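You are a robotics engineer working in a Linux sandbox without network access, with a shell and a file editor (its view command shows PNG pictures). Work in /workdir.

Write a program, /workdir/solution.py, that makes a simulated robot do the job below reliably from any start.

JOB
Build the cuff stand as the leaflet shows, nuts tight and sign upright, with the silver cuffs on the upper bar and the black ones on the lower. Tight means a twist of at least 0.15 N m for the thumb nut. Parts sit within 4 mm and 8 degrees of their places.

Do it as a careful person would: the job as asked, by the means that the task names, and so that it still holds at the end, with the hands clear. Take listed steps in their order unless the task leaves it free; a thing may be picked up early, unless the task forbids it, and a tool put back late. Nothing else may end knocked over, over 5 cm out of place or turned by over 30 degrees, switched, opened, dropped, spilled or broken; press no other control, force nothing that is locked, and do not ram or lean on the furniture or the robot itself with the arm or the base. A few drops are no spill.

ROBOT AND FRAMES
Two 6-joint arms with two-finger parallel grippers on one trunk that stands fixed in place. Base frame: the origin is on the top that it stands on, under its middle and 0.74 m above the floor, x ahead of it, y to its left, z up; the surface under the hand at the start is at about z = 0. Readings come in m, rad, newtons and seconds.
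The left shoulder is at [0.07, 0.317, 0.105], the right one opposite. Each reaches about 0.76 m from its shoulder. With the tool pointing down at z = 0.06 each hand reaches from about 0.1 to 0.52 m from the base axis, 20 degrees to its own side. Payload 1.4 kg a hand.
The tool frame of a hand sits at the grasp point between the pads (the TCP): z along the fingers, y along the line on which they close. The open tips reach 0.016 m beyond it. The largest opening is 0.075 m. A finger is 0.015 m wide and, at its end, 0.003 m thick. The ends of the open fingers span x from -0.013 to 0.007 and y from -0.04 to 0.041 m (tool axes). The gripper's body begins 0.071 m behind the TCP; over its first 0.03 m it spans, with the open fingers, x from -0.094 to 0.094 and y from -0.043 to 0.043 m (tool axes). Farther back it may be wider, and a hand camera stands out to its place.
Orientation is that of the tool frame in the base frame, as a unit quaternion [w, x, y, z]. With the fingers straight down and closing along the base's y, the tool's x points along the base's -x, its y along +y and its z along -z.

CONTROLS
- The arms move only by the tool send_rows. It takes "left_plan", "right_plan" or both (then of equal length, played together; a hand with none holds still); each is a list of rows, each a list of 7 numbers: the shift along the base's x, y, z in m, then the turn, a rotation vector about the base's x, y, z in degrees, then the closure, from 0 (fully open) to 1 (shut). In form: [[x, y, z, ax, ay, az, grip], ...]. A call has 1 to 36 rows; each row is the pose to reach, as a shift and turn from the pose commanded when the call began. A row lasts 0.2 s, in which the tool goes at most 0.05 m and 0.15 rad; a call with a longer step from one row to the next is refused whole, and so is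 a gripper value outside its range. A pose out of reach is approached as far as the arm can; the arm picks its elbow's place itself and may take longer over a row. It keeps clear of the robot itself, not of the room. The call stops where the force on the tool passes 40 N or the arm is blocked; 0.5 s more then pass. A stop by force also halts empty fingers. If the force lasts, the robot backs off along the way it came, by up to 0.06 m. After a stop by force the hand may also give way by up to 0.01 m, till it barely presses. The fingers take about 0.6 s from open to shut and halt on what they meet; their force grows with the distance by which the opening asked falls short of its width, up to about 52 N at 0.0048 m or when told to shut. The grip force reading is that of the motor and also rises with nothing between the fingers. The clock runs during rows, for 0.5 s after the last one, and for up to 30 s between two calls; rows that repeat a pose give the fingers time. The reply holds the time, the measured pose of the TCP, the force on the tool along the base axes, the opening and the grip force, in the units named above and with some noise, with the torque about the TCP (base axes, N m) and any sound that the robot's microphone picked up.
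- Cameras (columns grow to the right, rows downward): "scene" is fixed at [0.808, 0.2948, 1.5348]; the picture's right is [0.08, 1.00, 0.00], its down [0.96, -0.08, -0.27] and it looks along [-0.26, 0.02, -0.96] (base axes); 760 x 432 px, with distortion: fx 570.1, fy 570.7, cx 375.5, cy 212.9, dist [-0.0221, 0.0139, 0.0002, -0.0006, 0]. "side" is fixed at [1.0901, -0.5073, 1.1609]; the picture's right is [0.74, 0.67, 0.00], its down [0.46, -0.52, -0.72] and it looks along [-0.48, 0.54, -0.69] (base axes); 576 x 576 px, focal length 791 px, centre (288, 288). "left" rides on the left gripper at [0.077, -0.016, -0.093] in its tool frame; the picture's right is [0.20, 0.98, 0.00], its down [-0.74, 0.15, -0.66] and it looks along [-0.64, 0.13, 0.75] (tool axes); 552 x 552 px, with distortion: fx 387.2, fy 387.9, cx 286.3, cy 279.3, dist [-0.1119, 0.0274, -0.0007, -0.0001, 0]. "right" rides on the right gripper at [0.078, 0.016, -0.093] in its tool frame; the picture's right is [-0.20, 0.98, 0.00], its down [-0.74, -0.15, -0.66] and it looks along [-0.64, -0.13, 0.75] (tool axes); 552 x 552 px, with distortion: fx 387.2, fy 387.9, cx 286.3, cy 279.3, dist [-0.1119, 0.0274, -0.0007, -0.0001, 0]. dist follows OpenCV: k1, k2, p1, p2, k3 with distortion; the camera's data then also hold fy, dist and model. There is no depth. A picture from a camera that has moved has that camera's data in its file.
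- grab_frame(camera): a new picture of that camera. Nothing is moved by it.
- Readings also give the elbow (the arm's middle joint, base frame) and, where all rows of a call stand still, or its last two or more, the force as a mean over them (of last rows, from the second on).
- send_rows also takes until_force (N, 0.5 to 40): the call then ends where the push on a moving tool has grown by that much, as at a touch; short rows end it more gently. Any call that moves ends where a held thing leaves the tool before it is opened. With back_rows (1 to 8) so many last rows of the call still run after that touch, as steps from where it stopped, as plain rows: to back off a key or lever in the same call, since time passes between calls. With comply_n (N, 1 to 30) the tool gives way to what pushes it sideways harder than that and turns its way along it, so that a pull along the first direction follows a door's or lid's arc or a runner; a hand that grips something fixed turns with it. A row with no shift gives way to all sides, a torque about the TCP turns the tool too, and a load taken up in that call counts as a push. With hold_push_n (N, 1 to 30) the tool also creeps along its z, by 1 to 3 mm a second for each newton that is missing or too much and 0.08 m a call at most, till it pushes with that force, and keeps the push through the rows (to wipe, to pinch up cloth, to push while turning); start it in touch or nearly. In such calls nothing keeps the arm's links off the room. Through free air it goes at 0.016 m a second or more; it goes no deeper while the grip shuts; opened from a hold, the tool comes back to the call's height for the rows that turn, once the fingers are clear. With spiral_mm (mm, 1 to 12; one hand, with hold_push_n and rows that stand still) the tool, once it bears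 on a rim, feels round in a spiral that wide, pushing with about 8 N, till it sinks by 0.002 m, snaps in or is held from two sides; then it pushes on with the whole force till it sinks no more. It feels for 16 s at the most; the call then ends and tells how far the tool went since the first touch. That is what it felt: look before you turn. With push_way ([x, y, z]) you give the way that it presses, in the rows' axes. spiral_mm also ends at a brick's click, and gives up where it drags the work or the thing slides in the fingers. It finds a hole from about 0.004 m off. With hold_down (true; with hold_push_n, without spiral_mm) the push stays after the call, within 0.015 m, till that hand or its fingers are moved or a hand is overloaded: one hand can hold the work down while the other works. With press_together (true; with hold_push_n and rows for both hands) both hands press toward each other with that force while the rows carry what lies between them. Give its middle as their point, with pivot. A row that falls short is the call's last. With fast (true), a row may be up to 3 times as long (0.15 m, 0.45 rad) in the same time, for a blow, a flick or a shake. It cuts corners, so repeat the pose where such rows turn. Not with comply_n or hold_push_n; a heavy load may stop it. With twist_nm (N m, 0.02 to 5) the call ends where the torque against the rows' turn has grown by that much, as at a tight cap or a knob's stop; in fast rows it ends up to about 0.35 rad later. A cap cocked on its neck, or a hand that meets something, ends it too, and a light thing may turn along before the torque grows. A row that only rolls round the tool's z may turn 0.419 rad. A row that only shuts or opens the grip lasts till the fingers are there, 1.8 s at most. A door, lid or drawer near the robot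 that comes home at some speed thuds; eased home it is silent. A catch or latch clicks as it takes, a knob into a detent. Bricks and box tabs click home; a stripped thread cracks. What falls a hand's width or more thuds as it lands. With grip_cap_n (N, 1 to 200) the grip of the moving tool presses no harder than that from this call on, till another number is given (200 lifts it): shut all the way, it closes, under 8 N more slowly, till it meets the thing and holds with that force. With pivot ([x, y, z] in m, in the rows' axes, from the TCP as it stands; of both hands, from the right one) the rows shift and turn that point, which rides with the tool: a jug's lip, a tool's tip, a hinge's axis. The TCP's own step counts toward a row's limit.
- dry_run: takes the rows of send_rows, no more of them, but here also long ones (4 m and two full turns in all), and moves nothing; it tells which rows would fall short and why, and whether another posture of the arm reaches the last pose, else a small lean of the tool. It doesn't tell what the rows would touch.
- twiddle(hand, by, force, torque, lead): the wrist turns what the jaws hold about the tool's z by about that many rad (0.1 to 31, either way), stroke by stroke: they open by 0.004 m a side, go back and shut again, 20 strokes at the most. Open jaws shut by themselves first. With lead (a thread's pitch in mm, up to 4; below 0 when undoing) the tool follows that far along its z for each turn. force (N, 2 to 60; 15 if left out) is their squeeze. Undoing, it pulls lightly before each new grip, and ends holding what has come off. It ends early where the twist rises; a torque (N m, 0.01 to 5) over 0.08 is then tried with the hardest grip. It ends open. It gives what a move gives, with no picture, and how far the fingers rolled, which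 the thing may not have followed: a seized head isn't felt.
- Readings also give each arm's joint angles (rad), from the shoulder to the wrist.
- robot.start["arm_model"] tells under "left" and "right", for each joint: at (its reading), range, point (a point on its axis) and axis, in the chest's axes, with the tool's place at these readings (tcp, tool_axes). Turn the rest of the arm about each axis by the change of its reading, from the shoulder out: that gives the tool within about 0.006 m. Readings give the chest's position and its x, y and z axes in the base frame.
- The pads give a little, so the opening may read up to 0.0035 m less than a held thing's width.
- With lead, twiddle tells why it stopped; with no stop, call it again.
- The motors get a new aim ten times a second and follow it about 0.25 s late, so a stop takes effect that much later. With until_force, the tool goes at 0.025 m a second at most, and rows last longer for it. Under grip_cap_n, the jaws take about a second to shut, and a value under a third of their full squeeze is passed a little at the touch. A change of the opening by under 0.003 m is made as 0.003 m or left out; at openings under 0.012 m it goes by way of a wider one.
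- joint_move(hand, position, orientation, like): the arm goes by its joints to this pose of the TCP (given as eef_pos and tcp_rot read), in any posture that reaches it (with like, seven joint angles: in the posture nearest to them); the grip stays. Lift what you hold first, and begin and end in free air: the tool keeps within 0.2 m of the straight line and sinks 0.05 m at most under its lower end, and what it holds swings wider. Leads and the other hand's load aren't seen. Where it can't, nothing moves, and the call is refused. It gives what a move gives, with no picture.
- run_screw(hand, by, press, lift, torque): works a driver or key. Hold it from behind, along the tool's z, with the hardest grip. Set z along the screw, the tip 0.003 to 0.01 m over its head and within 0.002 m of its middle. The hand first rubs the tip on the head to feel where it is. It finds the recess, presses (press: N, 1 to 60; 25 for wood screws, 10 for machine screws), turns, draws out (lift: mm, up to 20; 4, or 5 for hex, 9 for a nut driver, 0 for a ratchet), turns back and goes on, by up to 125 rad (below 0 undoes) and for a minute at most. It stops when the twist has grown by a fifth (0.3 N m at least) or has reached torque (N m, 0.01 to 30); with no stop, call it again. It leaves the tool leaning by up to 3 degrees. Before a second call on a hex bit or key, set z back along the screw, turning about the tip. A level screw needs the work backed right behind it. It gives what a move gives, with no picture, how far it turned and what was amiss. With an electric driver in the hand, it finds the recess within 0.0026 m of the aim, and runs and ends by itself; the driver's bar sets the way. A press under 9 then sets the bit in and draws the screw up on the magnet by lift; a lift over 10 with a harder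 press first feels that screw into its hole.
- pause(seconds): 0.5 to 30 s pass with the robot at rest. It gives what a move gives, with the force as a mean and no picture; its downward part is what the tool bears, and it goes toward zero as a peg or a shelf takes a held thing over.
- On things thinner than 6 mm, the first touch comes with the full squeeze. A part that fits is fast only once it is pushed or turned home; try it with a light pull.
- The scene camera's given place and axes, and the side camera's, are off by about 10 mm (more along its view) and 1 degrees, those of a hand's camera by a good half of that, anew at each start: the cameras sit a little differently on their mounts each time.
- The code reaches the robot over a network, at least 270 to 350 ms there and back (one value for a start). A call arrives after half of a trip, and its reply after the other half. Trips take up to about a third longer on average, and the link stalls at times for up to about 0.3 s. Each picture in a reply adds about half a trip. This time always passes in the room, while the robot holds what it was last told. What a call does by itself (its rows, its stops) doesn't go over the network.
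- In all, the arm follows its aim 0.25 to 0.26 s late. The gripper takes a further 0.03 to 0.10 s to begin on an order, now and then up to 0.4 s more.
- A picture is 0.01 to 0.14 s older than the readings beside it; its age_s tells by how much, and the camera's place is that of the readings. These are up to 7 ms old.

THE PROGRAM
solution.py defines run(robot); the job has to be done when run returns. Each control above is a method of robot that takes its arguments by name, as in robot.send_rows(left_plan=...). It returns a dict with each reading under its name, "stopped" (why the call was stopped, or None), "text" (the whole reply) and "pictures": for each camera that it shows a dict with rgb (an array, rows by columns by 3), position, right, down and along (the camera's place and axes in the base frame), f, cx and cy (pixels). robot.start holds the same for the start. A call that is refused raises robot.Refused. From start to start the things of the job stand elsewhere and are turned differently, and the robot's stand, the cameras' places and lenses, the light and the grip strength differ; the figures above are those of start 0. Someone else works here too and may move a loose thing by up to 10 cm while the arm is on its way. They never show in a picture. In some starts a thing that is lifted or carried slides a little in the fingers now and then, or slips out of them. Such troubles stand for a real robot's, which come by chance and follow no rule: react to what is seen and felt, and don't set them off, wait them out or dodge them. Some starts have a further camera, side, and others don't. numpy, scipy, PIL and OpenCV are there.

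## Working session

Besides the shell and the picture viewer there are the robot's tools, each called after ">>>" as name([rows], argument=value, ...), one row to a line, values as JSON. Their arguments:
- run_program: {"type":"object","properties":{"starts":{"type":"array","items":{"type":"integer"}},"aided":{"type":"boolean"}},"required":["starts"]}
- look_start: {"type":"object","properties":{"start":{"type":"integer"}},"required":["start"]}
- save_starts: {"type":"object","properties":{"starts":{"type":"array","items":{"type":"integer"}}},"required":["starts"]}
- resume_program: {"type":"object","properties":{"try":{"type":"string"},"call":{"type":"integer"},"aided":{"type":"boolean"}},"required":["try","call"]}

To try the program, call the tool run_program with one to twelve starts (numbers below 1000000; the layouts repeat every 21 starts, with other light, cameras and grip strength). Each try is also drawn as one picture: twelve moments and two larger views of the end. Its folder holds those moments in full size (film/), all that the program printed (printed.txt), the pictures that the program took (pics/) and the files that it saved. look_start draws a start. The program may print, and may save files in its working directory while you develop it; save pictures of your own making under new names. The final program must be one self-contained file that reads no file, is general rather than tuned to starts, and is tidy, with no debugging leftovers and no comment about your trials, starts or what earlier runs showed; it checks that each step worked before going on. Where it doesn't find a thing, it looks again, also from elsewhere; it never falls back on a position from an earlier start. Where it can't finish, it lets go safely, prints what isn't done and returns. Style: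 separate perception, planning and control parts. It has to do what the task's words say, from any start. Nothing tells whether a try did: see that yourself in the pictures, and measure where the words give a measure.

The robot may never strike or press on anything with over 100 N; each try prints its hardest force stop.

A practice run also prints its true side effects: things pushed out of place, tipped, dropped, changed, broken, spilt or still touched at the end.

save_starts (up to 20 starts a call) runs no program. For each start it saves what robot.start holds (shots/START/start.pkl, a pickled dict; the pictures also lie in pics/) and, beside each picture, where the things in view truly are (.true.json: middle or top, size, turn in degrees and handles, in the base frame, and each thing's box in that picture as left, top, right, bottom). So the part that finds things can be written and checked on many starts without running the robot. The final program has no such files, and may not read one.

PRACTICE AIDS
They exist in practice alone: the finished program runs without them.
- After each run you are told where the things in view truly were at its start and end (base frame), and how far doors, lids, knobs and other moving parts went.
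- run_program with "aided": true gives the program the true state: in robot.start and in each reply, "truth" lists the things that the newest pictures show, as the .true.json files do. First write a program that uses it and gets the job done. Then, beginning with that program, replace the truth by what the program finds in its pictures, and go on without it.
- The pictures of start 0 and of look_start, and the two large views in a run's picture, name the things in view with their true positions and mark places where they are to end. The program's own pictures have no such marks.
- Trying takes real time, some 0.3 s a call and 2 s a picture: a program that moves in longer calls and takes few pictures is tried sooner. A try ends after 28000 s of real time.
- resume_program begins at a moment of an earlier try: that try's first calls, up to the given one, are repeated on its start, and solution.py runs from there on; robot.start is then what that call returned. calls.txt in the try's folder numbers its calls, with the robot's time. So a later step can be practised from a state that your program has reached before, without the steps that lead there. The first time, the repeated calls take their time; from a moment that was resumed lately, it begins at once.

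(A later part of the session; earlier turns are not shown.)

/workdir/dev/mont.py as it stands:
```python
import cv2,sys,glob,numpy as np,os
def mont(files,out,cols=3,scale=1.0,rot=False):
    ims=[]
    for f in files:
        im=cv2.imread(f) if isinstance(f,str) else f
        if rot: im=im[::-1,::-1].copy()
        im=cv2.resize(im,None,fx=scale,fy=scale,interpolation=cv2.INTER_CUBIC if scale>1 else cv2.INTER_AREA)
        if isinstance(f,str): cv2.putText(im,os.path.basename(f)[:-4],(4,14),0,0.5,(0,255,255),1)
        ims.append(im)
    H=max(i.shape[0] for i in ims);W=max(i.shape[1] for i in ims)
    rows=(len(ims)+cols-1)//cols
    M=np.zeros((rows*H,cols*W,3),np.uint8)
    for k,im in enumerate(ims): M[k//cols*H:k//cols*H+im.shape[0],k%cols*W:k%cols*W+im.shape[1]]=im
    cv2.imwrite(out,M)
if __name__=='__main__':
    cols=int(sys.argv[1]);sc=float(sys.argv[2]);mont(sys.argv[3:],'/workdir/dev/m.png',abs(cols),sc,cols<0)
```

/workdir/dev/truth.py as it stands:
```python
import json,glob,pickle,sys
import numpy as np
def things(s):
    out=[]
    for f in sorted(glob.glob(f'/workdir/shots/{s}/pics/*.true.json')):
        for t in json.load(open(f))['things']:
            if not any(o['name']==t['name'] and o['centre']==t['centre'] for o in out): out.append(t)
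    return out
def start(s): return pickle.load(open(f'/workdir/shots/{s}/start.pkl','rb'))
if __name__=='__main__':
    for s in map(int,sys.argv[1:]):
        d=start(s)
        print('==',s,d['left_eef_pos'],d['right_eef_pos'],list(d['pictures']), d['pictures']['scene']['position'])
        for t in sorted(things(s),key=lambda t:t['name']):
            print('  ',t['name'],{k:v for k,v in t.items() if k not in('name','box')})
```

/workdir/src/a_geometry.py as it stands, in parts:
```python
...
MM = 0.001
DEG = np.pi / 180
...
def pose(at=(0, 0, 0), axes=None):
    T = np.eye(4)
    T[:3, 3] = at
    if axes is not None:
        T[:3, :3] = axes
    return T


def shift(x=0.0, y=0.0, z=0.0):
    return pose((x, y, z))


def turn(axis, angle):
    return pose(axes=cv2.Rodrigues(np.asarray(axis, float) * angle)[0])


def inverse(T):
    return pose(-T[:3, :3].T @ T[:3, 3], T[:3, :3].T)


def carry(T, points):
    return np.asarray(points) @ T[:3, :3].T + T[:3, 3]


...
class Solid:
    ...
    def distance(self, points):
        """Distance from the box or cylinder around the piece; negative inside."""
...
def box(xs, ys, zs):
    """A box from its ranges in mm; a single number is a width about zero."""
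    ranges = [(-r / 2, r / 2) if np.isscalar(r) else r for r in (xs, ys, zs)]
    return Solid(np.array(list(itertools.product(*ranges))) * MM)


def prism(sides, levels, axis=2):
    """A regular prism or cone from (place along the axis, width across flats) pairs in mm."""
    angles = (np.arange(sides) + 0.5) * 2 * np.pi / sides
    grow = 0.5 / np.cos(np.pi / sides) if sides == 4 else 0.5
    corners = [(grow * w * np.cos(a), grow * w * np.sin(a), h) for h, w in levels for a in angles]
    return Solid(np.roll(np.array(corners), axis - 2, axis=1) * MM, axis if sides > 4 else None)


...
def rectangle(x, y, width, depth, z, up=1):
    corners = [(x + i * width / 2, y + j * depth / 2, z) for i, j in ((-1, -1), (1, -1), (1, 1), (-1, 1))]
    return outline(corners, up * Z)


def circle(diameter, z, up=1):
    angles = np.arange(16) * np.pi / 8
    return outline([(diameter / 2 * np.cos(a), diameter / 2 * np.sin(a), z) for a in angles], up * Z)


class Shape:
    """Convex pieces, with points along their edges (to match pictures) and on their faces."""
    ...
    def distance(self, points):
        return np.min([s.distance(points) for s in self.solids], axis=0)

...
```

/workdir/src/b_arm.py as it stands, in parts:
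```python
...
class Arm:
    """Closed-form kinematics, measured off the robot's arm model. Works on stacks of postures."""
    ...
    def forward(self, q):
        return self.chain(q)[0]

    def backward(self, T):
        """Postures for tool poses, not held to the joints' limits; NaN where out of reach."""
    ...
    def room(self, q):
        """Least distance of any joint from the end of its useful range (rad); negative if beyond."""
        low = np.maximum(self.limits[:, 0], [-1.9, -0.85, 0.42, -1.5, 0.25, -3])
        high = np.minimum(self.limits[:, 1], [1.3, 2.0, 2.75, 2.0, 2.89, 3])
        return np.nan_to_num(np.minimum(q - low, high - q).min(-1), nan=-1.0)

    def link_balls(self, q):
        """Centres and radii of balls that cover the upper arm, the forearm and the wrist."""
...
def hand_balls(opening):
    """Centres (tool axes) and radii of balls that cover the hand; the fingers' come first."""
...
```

View /workdir/dev/m.png

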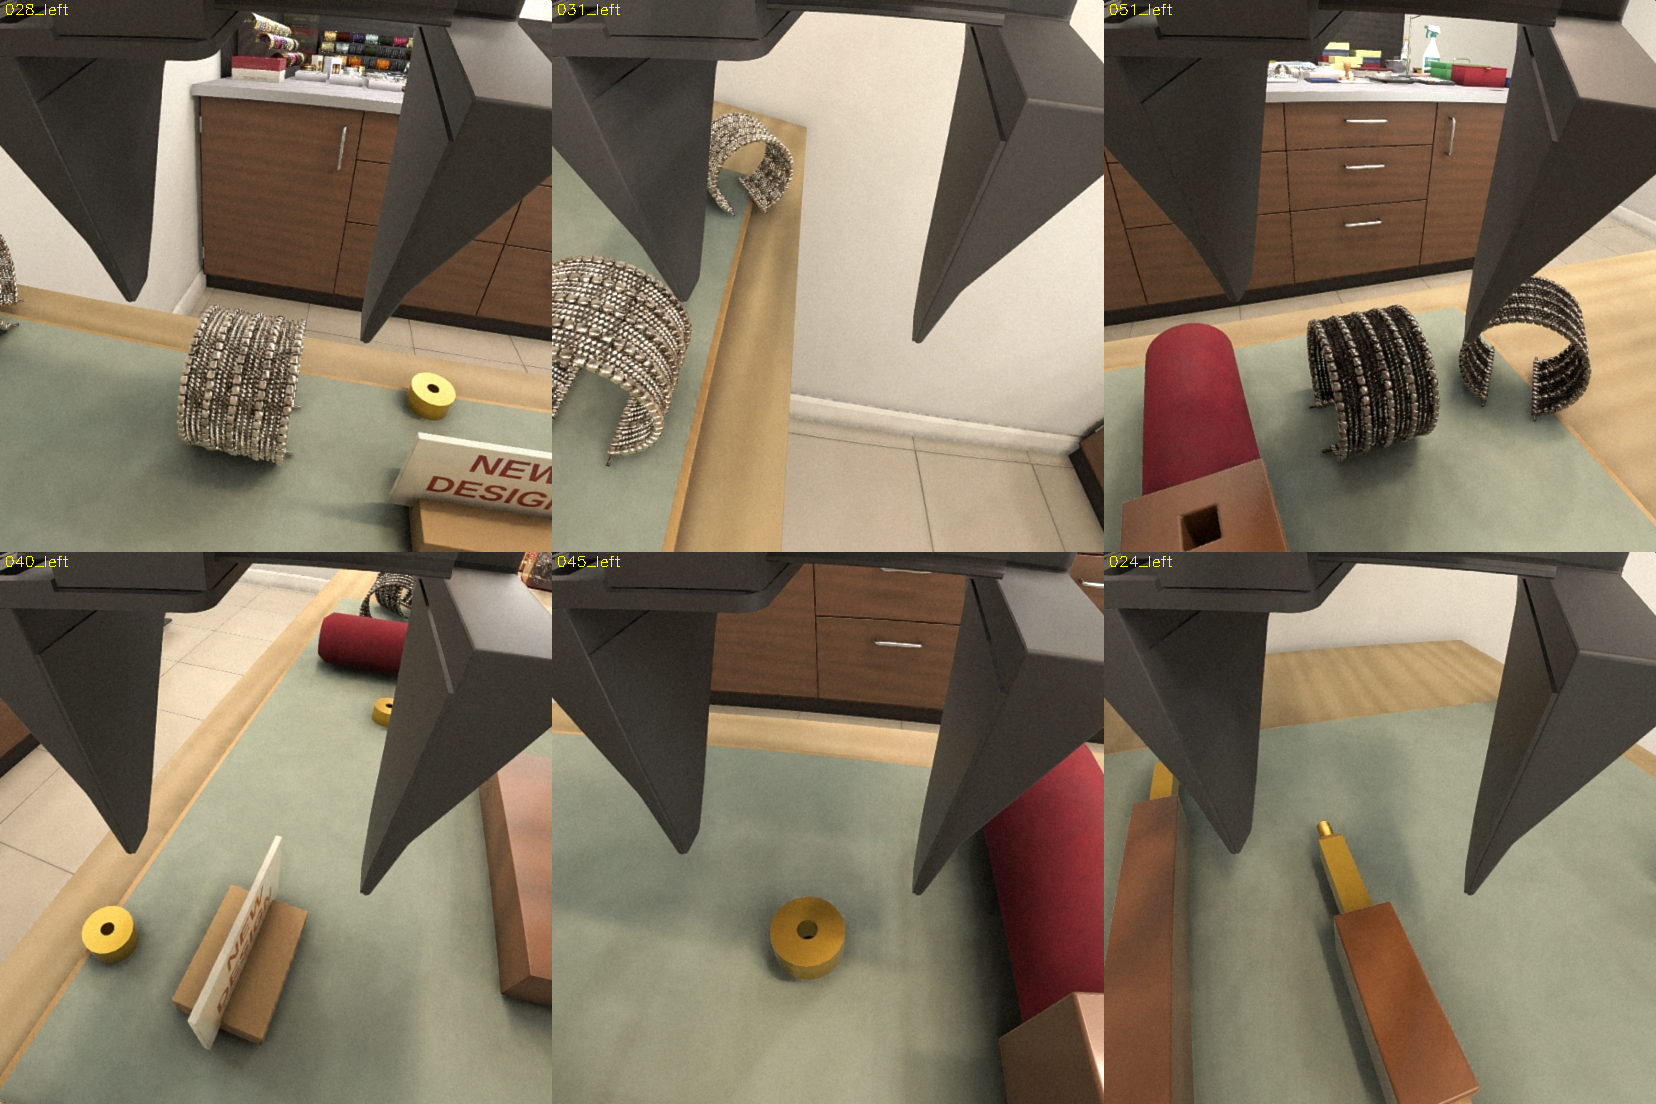

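```bash
cd /workdir; python3 - <<'EOF'
import sys; sys.path[:0]=['src','dev']
from truth import things
import numpy as np
for s in range(21):
    t=things(s); g=lambda n:[x for x in t if x['name']==n]
    b=g('green work board')[0]; l=g('cuff stand leaflet'); ba=g('stand base')[0]
    if l:
        l=l[0]; print(s,b['centre'][:2],b['yaw'],'leaflet front - board rear %.3f'%(l['centre'][0]+l['size'][1]/2-(b['centre'][0]-.17)),'ymin %.3f'%(l['centre'][1]-.21),l['yaw'],'base',ba['centre'][:2],ba['yaw'],'r %.3f'%np.hypot(ba['centre'][0]-.06,ba['centre'][1]-.3))
EOF
cat > src/d_parts.py <<'EOF'
from c_vision import *  # dev
from b_arm import *  # dev


# ----------------------------------------------------------------------------------------------
# The parts: their shapes (mm), how they may be held, and where the leaflet puts them
# ----------------------------------------------------------------------------------------------

BOARD_TOP = 0.009
BASE_HEIGHT = 0.026
SLOT_Y, SHORT_Y, TALL_Y, HOLE = -63.2, -22.2, 51.95, 14.95
SHORT_BODY, TALL_BODY, TENON, SPIGOT, STUD = 60, 145, 20, 45, 10
BAR_LENGTH, BAR_WIDTH = 228, 46
CUFF_LENGTH, CUFF_WIDTH, CUFF_BORE, CUFF_GAP, CUFF_PLACE = 45, 65, 59, 25 * DEG, 56


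def turns(axes, angles):
    """A stack of poses, turned about the axes by the angles."""
    T = np.tile(np.eye(4), (len(angles), 1, 1))
    T[:, :3, :3] = Rotation.from_rotvec(np.asarray(axes) * np.asarray(angles)[:, None]).as_matrix()
    return T


def shifts(x=0.0, y=0.0, z=0.0):
    """A stack of poses, shifted by so many mm."""
    offsets = np.stack(np.broadcast_arrays(x, y, z), axis=-1) * MM
    T = np.tile(np.eye(4), offsets.shape[:-1] + (1, 1))
    T[..., :3, 3] = offsets
    return T


def pinch(random, count, tilt, depths):
    """Tool poses that pinch the origin along y from above, tilted about y by up to so many degrees."""
    depth = random.uniform(*depths, count)
    return (turns(Z, np.pi * random.integers(2, size=count)) @ turns(Y, random.uniform(-tilt, tilt, count) * DEG)
            @ turn(Y, np.pi) @ shifts(x=4.5 - 0.42 * depth, z=-depth))


class Kind:
    """A sort of part. Its z is up once it is fitted; twins are the turns that leave it the same."""
    weight = 0.0
    squeeze = 30
    twins = [pose()]
    rests = []

    def grasps(self, random, count):
        """Tool poses in the part's axes, the width held, and how much each is to be avoided."""
        raise NotImplementedError


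class Board(Kind):
    shape = Shape([box(840, 340, (-9, 0))], spacing=8)


class Holder(Kind):
    shape = Shape([box(60, 40, (0, 14))])


class Base(Kind):
    shape = Shape([box(200, 156, (-26, 0))], rectangle(0, SHORT_Y, HOLE, HOLE, 0) + rectangle(0, TALL_Y, HOLE, HOLE, 0)
                  + rectangle(0, SLOT_Y, 82, 4.2, 0), 3)
    weight = 0.5
    rests = [shift(z=BASE_HEIGHT)]


class Sign(Kind):
    shape = Shape([box(80, 3, 45)])
    balls = np.array([(x, 0, z, 2) for x in np.linspace(-38, 38, 9) for z in (-20.5, -10, 0, 10, 20.5)]) * MM
    twins = [pose(), turn(Z, np.pi)]
    weight = 0.015

    def grasps(self, random, count):
        x, z = random.uniform(-25, 25, count), random.uniform(3, 14, count)
        G = shifts(x=x, z=z) @ pinch(random, count, 60, (4, 9))
        return G, np.full(count, 3 * MM), (x / 25) ** 2 + 1 + G[:, 2, 2]


class Post(Kind):
    twins = [turn(Z, k * np.pi / 2) for k in range(4)]
    squeeze = 45

    def __init__(self, body):
        self.body, top = body, body + SPIGOT
        self.shape = Shape([prism(4, [(-TENON, 11.6), (2 - TENON, 14.4), (0, 14.4)]), box(20, 20, (0, body)),
                            prism(4, [(body, 10.5), (top - 5, 10.5), (top, 7)]),
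                            prism(16, [(top, 5.6), (top + STUD, 5.6)])], spacing=1.5)
        self.balls = np.array([(0, 0, z, 10 if 10 <= z <= body - 10 else 7)
                               for z in range(7 - TENON, top + STUD, 8)]) * MM
        self.weight = 0.03 + 0.0003 * body
        self.rests = [shift(z=0.01) @ turn(Y, np.pi / 2) @ shift(z=-body / 2 * MM)]

    def grasps(self, random, count):
        z = random.uniform(12, self.body - 7, count)
        G = (shifts(z=z) @ turns(Z, np.pi / 2 * random.integers(4, size=count)) @ turn(Y, np.pi / 2)
             @ pinch(random, count, 50, (6, 11)))
        return G, np.full(count, 20 * MM), ((z - 0.7 * self.body) / 60) ** 2


class Bar(Kind):
    shape = Shape([box(33, BAR_WIDTH, BAR_WIDTH), prism(48, [(-114, 37), (-108, 46), (108, 46), (114, 37)], 0)],
                  rectangle(0, 0, 12, 12, 23) + rectangle(0, 0, 12, 12, -23, -1))
    balls = np.array([(x, 0, 0, 23) for x in np.linspace(-95, 95, 15)]) * MM
    twins = [pose(), turn(Z, np.pi), turn(X, np.pi), turn(Y, np.pi)]
    weight, squeeze = 0.15, 50
    rests = [shift(z=0.023)]

    def grasps(self, random, count):
        on_block = random.random(count) < 0.4
        x = np.where(on_block, random.uniform(-5, 5, count), random.choice([-1, 1], count) * random.uniform(29, 40, count))
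        roll = np.where(on_block, np.pi / 2 * random.integers(4, size=count), random.uniform(-np.pi, np.pi, count))
        G = (shifts(x=x) @ turns(X, roll) @ shifts(z=on_block * random.uniform(0, 12, count))
             @ pinch(random, count, 42, (2, 10)))
        return G, np.full(count, BAR_WIDTH * MM), (x / 30) ** 2


class Nut(Kind):
    shape = Shape([prism(24, [(-6, 24), (6, 24)])], circle(6.8, 6) + circle(6.8, -6, -1), 1.5)
    balls = np.array([(6 * np.cos(a), 6 * np.sin(a), 0, 6) for a in np.arange(6) * np.pi / 3]) * MM
    twins = [turn(Z, k * np.pi / 12) @ flip for flip in (pose(), turn(X, np.pi)) for k in range(24)]
    weight = 0.04
    rests = [shift(z=0.006)]

    def grasps(self, random, count):
        G = (turns(X, np.pi * random.integers(2, size=count)) @ turns(Z, random.uniform(0, np.pi, count))
             @ shifts(z=random.uniform(1, 3, count)) @ pinch(random, count, 42, (8, 12)))
        return G, np.full(count, 24 * MM), 0 * G[:, 0, 0]


class Cuff(Kind):
    twins = [pose(), turn(Z, np.pi)]
    weight, squeeze = 0.06, 25

    def __init__(self):
        angles = np.linspace(CUFF_GAP - np.pi, np.pi - CUFF_GAP, 19)
        ring = np.c_[0 * angles, np.sin(angles), np.cos(angles)]
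        self.shape = Shape([prism(24, [(-CUFF_LENGTH / 2, CUFF_WIDTH), (CUFF_LENGTH / 2, CUFF_WIDTH)], 0)])
        self.balls = np.array([(*(x * X + (CUFF_WIDTH + CUFF_BORE) / 4 * way), 1.5)
                               for x in (-21, 0, 21) for way in ring]) * MM
        self.rests = [shift(z=CUFF_WIDTH / 2 * np.cos(CUFF_GAP) * MM)]

    def grasps(self, random, count):
        by_rims = random.random(count) < 0.5
        x = random.uniform(-8, 8, count)
        across = shifts(x=x) @ turns(X, random.uniform(-40, 40, count) * DEG) @ pinch(random, count, 80, (3, 9))
        rims = (turns(X, random.uniform(-100, 100, count) * DEG) @ shifts(z=(CUFF_WIDTH + CUFF_BORE) / 4)
                @ turn(Z, np.pi / 2) @ pinch(random, count, 25, (8, 10)))
        return (np.where(by_rims[:, None, None], rims, across), np.where(by_rims, CUFF_LENGTH, CUFF_WIDTH) * MM,
                np.where(by_rims, 1.0, (x / 12) ** 2))
EOF
cat > dev/study.py <<'EOF'
import sys,pickle,time; sys.path[:0]=['/workdir/src','/workdir/dev']
from d_parts import *
from truth import start
np.set_printoptions(precision=1,suppress=True,linewidth=200)
d=start(1); A=Arm(d['arm_model']['left'],np.array(d['chest position']))
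rng=np.random.default_rng(0)
def clear(q,opening,obst,held=None):
    T=A.forward(q); c,r,nf=hand_balls(opening)
    m=np.r_[np.zeros(nf),np.full(len(r)-nf,0.004)]
    P=np.einsum('kij,nj->kni',T[:,:3,:3],c)+T[:,None,:3,3]
    lc,lr=A.link_balls(q)
    selfc=(np.linalg.norm(P[:,-8:,None]-lc[:,None,:14],axis=-1)-r[-8:,None]-lr[:14]).min((1,2))+0.005
    P=np.concatenate([P,lc[:,3:]],1); R=np.r_[r+m,lr[3:]+0.005]
    D=P[...,2]-0.009
    for sh,W in obst: D=np.minimum(D,sh.distance(carry(inverse(W),P)))
    return np.minimum((D-R).min(1),selfc)
sign,sp,tp,bar,nut,cuff,base=Sign(),Post(60),Post(145),Bar(),Nut(),Cuff(),Base()
def pool(kind,n,sel=None):
    G,w,bad=kind.grasps(rng,n); keep=[]
    if sel is not None: k=sel(G,w); G,w,bad=G[k],w[k],bad[k]
    for g,wi in zip(G,w):
        c,r,nf=hand_balls(round(min(wi+0.008,.075),3)); P=carry(g,c)
        ok=(kind.shape.distance(P)-r-np.r_[np.zeros(nf),np.full(len(r)-nf,0.003)]).min()>0.001
        if kind.rests: ok&=max((carry(kind.rests[0]@t,P)[:,2]-r).min() for t in kind.twins[:4])>0.0015
        keep.append(ok)
    return G[keep],w[keep]
import functools; hand_balls=functools.lru_cache(None)(hand_balls)
def best(pl,path,obst,twins=[pose()]):
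    G,w=pl; out=(-99,None)
    G=np.concatenate([t@G for t in twins]); w=np.tile(w,len(twins))
    q=A.backward(np.array(path)[None]@G[:,None]); room=A.room(q).min(1)/DEG
    tried=0
    for i in np.argsort(-np.minimum(room,12)+rng.random(len(room))*.1):
        if room[i]<=out[0] or tried>60: break
        tried+=1
        s=min(room[i],clear(q[i],round(min(w[i]+0.008,.075),3),obst).min()*1000,12)
        if s>out[0]: out=(s,G[i],w[i],q[i])
    return out
def swing(N,obst,tilts=(-35,-20,0,10,20,25,30,35,40)):
    res=(0,0)
    for t in tilts:
        G=shift(z=.004)@turn(Y,-t*DEG)@turn(Y,np.pi)@shift(z=-.0105)
        ps=np.arange(0,360,5)*DEG; ok=np.ones(len(ps),bool)
        for dz in (0,0.012):
            q=A.backward(shift(z=dz)@N@turns(Z,ps)@G); ok&=A.room(q)>5*DEG
            if ok.any(): ok[ok]&=clear(q[ok],0.032,obst)>0.001
        run=max(len(s) for s in ''.join('x' if o else ' ' for o in np.r_[ok,ok]).split(' '))*5
        if run>res[0]: res=(run,t)
    return res
if __name__=='__main__':
  P=dict(sign=pool(sign,300),sp=pool(sp,2500),tp=pool(tp,2500),block=pool(bar,4000,lambda G,w:np.abs(G[:,1:3,1]).max(1)>0.99999),bar=pool(bar,6000),across=pool(cuff,3000,lambda G,w:w>.05),rims=pool(cuff,3000,lambda G,w:w<.05))
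  print({k:len(v[0]) for k,v in P.items()})
  print('r yaw | sign sp tp | lowblock lowbar upblock upbar | lownut upnut | across: up+ up- low+ low- | rims ...')
  for yaw in (0,20,40,60,90,120,150,180):
   for r in (.19,.22,.25,.28,.31,.34):
    B=shift(.06+r,.3,.035)@turn(Z,(-90+yaw)*DEG)
    S=B@shift(y=SLOT_Y*MM,z=.012); SP=B@shift(y=SHORT_Y*MM); TP=B@shift(y=TALL_Y*MM); LB=SP@shift(z=.083); UB=TP@shift(z=.168)
    up=lambda T,h:[shift(z=h)@T,T]
    o=[(base.shape,B)]; out=[best(P['sign'],up(S,.025),o)[0]]; o+=[(sign.shape,S)]
    out+=[best(P['sp'],up(SP,.03),o)[0]]; o+=[(sp.shape,SP)]
    out+=[best(P['tp'],up(TP,.03),o)[0]]; o+=[(tp.shape,TP)]
    out+=[best(P[k],up(LB,.06),o)[0] for k in('block','bar')]; o+=[(bar.shape,LB)]
    out+=[best(P[k],up(UB,.06),o)[0] for k in('block','bar')]; o+=[(bar.shape,UB)]
    sw=[swing(T@shift(z=.029),o) for T in (LB,UB)]; o+=[(nut.shape,T@shift(z=.029)) for T in (LB,UB)]
    res={}
    for k in ('across','rims'):
        oo=list(o); res[k]=[]
        for T in (UB,LB):
            res[k]+=[best(P[k],[T@shift(x=s*x) for x in(.145,.1,.056)],oo)[0] for s in(1,-1)]
            oo+=[(cuff.shape,T@shift(x=s*.056,z=-.0065)) for s in(1,-1)]
    f=lambda v:' '.join('%3d'%x for x in v)
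    print('%.2f %3d |'%(r,yaw),f(out[:3]),'|',f(out[3:]),'|',sw,'|',f(res['across']),'|',f(res['rims']),flush=True)
EOF
time python3 dev/study.py
```

```text
0 [0.36, 0.343] 91.0 leaflet front - board rear -0.021 ymin 0.429 89.0 base [0.247, 0.296] 7.0 r 0.187
2 [0.355, 0.35] 90.0 leaflet front - board rear -0.052 ymin 0.406 93.0 base [0.286, 0.338] -72.0 r 0.229
4 [0.307, 0.471] 90.0 leaflet front - board rear -0.079 ymin 0.526 79.0 base [0.247, 0.471] 90.0 r 0.253
5 [0.355, 0.35] 90.0 leaflet front - board rear -0.074 ymin 0.443 87.0 base [0.243, 0.305] 177.0 r 0.183
{'sign': 300, 'sp': 1428, 'tp': 1408, 'block': 685, 'bar': 1759, 'across': 668, 'rims': 948}
r yaw | sign sp tp | lowblock lowbar upblock upbar | lownut upnut | across: up+ up- low+ low- | rims ...
0.19   0 |  12   5   2 |  -4   9 -21  11 | [(105, 30), (85, 40)] |  12  12  11  12 |   3   3   2   2
0.22   0 |  12   6   9 |  -2  12 -22  12 | [(125, 30), (95, 40)] |  12  12  12  12 |   3   3   2   2
0.25   0 |  12   7  12 |   0  12 -24  12 | [(135, 30), (105, 40)] |  12  12  12  12 |   3   3   2   2
0.28   0 |  12   7  12 |   0  12 -29  12 | [(145, 30), (105, 40)] |  12  12  12  12 |   2   2   2   2
0.31   0 |  12   8  12 |   0  12 -57  12 | [(145, 30), (105, 40)] |  12  12  12  12 |   3   2   3   2
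0.34   0 |  12  12  12 |  -1  12 -57  12 | [(145, 30), (105, 40)] |  12  12  12  12 |   3   2   3   2
0.19  20 |  12   6   9 |   5  12 -13   9 | [(110, 30), (85, 40)] |  12  12  12  12 |   2   3   3   2
0.22  20 |  12   9  12 |   7  12 -13  12 | [(130, 30), (95, 40)] |  12  12  12  12 |   2   3   2   2
0.25  20 |  12  12  12 |   9  12 -15  12 | [(140, 30), (100, 40)] |  12  12  12  12 |   3   3   2   2
0.28  20 |  12  12  12 |  10  12 -16  12 | [(145, 30), (100, 40)] |  12  12  12  12 |   3   2   3   2
0.31  20 |  12  12  12 |  10  12 -17  12 | [(150, 30), (100, 40)] |  12  12  12  12 |   2   2   2   2
0.34  20 |  12  12  12 |   9  12 -22  12 | [(150, 30), (100, 40)] |  12  12  12  12 |   3   2   3   3
0.19  40 |  12  12  12 |  12  12  -6  12 | [(110, 30), (85, 40)] |  12  12  12   5 |   2   3   3   2
0.22  40 |  12  12  12 |  12  12  -5  12 | [(120, 30), (90, 40)] |  12  12  12   9 |   2   3   2   2
0.25  40 |  12  12  12 |  12  12  -3  12 | [(125, 30), (100, 40)] |  12  12  12   9 |   2   3   2   2
0.28  40 |  12  12  12 |  12  12  -2  12 | [(130, 30), (105, 40)] |  12  12  12  12 |   2   3   2   2
0.31  40 |  12  12  12 |  12  12  -1  12 | [(130, 30), (105, 40)] |  12  12  12  12 |   2   3   2   2
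0.34  40 |  12  12  12 |  12  12  -2  12 | [(130, 30), (105, 40)] |  12  12  12  12 |   2   3   3   3
0.19  60 |  12   9  12 |  12  12   0  12 | [(90, 30), (80, 40)] |  12   4  12  -1 |   0   0   2  -1
0.22  60 |  12  12  12 |  12  12   5  12 | [(100, 30), (90, 40)] |  12   8  12   4 |   2   2   2   1
0.25  60 |  12  12  12 |  12  12   9  12 | [(105, 30), (95, 40)] |  12  12  12   9 |   2   3   2   2
0.28  60 |  12  12  12 |  12  12  11  12 | [(105, 30), (100, 40)] |  12  12  12  12 |   2   2   2   2
0.31  60 |  12  12  12 |  12  12  12  12 | [(110, 30), (100, 40)] |  12  12  12  12 |   2   2   2   2
0.34  60 |  12  12  12 |  12  12  12  12 | [(110, 30), (100, 40)] |  12  12  12  12 |   2   2   2   2
0.19  90 |  12   6  -1 |  12  12   9   9 | [(65, 10), (65, 40)] |  12  -7  12  -4 | -14 -18   1  -8
0.22  90 |  12   8  -1 |  12  12  12  12 | [(70, 30), (80, 40)] |  12  -1  11   1 | -17 -17   1  -5
0.25  90 |  12   9   5 |  12  12  12  12 | [(75, 30), (90, 40)] |  12   4  12   5 | -23 -16  -2  -2
0.28  90 |  12   9  12 |  12  12  12  12 | [(75, 30), (100, 40)] |  12   8   7   9 | -57 -15 -19   0
0.31  90 |  12   9  12 |  12  12  12  12 | [(80, 30), (105, 40)] |   4  12  12  11 | -57 -13 -57   1
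0.34  90 |  12  12  12 |  12  12  12  12 | [(80, 30), (105, 40)] |   0  12   7  11 | -57 -13 -57   2
0.19 120 |  12  12   9 |  12  12   5   8 | [(60, 10), (45, 40)] |   6 -12  -5 -12 | -14 -19 -22   2
0.22 120 |  12  12  10 |  12  12   9  11 | [(65, 10), (70, 40)] |  12  -6  -5 -15 | -14 -17 -17   1
0.25 120 |  12  12  10 |  12  12  12  12 | [(65, 10), (85, 40)] |  12   0   4 -16 | -14 -14 -18   1
0.28 120 |  12  12  12 |  12  12  12  12 | [(65, 10), (95, 40)] |  12   4   4 -13 | -15 -11 -23  -1
0.31 120 |  12  12  12 |  12  12  12  12 | [(65, 10), (100, 40)] |  10   9   3  -1 | -16  -8 -18   0
0.34 120 |  12  12  12 |  12  12  12  12 | [(50, 10), (100, 40)] |  12  12   3   9 | -19  -5 -22  -1
0.19 150 |  12  12   6 |  10   9  -7   6 | [(35, 10), (0, 0)] |  11  -4  -3 -16 |  -6  -4  -1   1
0.22 150 |  12  12  11 |  12  11  -6   9 | [(45, 10), (55, 40)] |  12   1  -3 -16 |  -2   1  -1   1
0.25 150 |  12  12  12 |  12  12  -4  12 | [(45, 10), (70, 40)] |  12   6  -3 -13 |   2   3  -4   2
0.28 150 |  12  12  12 |  12  12  -4  12 | [(40, 10), (85, 40)] |  12  11  -3  -5 |   2   3  -3   1
0.31 150 |  12  12  12 |  12  12  -3  12 | [(35, 10), (95, 40)] |  12  12  -3  -7 |   2   3  -3   2
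0.34 150 |  12  12  12 |  12  12  -2  12 | [(20, 25), (105, 40)] |  12  12 -14  -2 |   2   3  -5   1
0.19 180 |  12   6  -3 |  -1  11 -24  -3 | [(10, 10), (0, 0)] |   6   6 -11 -11 |  -1  -1   1   1
0.22 180 |  12   7  -2 |   0  12 -22   1 | [(15, 10), (45, 40)] |  11   9 -12 -11 |   3   3   2   2
0.25 180 |  12   7   0 |   0  12 -21   6 | [(20, 10), (65, 40)] |  12  12  -9 -11 |   3   3   1   1
0.28 180 |  12   7   0 |  -1  12 -21  11 | [(15, 10), (85, 40)] |  12  12  -9 -13 |   3   3   1   1
0.31 180 |  12  12   5 |  -2  12 -21  12 | [(5, 10), (95, 40)] |  12  12  -9 -15 |   3   3   1  -1
0.34 180 |  12  12  12 |  -5  12 -23  12 | [(0, 0), (95, 35)] |  12  12  -9 -13 |   3   3   0   0Traceback (most recent call last):
  File "<stdin>", line 6, in <module>
IndexError: list index out of range

real	1m0.276s
user	1m0.332s
sys	0m0.120s
```

```bash
cd /workdir
python3 - <<'EOF'
import sys; sys.path[:0]=['src','dev']
from truth import things
import numpy as np
for s in range(21):
    t=things(s)+(things(s+21) if s<19 else []); g=lambda n:[x for x in t if x['name']==n]
    b=g('green work board'); l=g('cuff stand leaflet'); ba=g('stand base')
    if not b: print(s,'no board'); continue
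    b=b[0]; o='%d %s %s'%(s,b['centre'][:2],b['yaw'])
    if l:
        l=l[0]; o+=' leaflet front - board rear %.3f'%(l['centre'][0]+l['size'][1]/2-(b['centre'][0]-.17))+' ymin %.3f %s'%(l['centre'][1]-.21,l['yaw'])
    if ba: ba=ba[0]; o+=' base %s %s r %.3f'%(ba['centre'][:2],ba['yaw'],np.hypot(ba['centre'][0]-.06,ba['centre'][1]-.3))
    print(o)
EOF
python3 dev/mont.py 3 0.7 shots/{1,2,3,4,5,6,7,8,9,10,11,12}/pics/000_scene.png
```

```text
0 [0.36, 0.343] 91.0 leaflet front - board rear -0.021 ymin 0.429 89.0 base [0.247, 0.296] 7.0 r 0.187
1 [0.405, 0.4] 90.0 base [0.345, 0.4] 90.0 r 0.302
2 [0.355, 0.35] 90.0 leaflet front - board rear -0.052 ymin 0.406 93.0 base [0.286, 0.338] -72.0 r 0.229
3 [0.355, 0.35] 90.0 base [0.295, 0.35] 90.0 r 0.240
4 [0.307, 0.471] 90.0 leaflet front - board rear -0.079 ymin 0.526 79.0 base [0.247, 0.471] 90.0 r 0.253
5 [0.355, 0.35] 90.0 leaflet front - board rear -0.074 ymin 0.443 87.0 base [0.243, 0.305] 177.0 r 0.183
6 no board
7 [0.305, 0.4] 90.0 leaflet front - board rear -0.047 ymin 0.438 87.0 base [0.256, 0.388] -77.0 r 0.215
8 [0.355, 0.35] 90.0 leaflet front - board rear -0.065 ymin 0.422 92.0 base [0.271, 0.291] -178.0 r 0.211
9 [0.356, 0.358] 90.0 base [0.296, 0.358] 90.0 r 0.243
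10 [0.309, 0.335] 90.0 base [0.249, 0.336] 90.0 r 0.192
11 [0.355, 0.4] 90.0 base [0.306, 0.435] -1.0 r 0.281
12 [0.355, 0.333] 90.0 leaflet front - board rear -0.018 ymin 0.435 90.0 base [0.295, 0.333] 90.0 r 0.237
13 [0.408, 0.412] 91.0 base [0.348, 0.412] 91.0 r 0.309
14 [0.409, 0.398] 90.0 leaflet front - board rear -0.072 ymin 0.415 92.0 base [0.349, 0.398] 90.0 r 0.305
15 [0.358, 0.399] 90.0 base [0.298, 0.399] 90.0 r 0.258
16 [0.365, 0.353] 90.0 base [0.272, 0.316] -8.0 r 0.213
17 [0.367, 0.322] 92.0 leaflet front - board rear -0.064 ymin 0.440 91.0 base [0.307, 0.321] 92.0 r 0.248
18 [0.355, 0.35] 90.0 base [0.297, 0.322] 83.0 r 0.238
19 [0.355, 0.35] 90.0 base [0.295, 0.35] 90.0 r 0.240
20 [0.355, 0.4] 90.0 base [0.306, 0.349] 180.0 r 0.251
```

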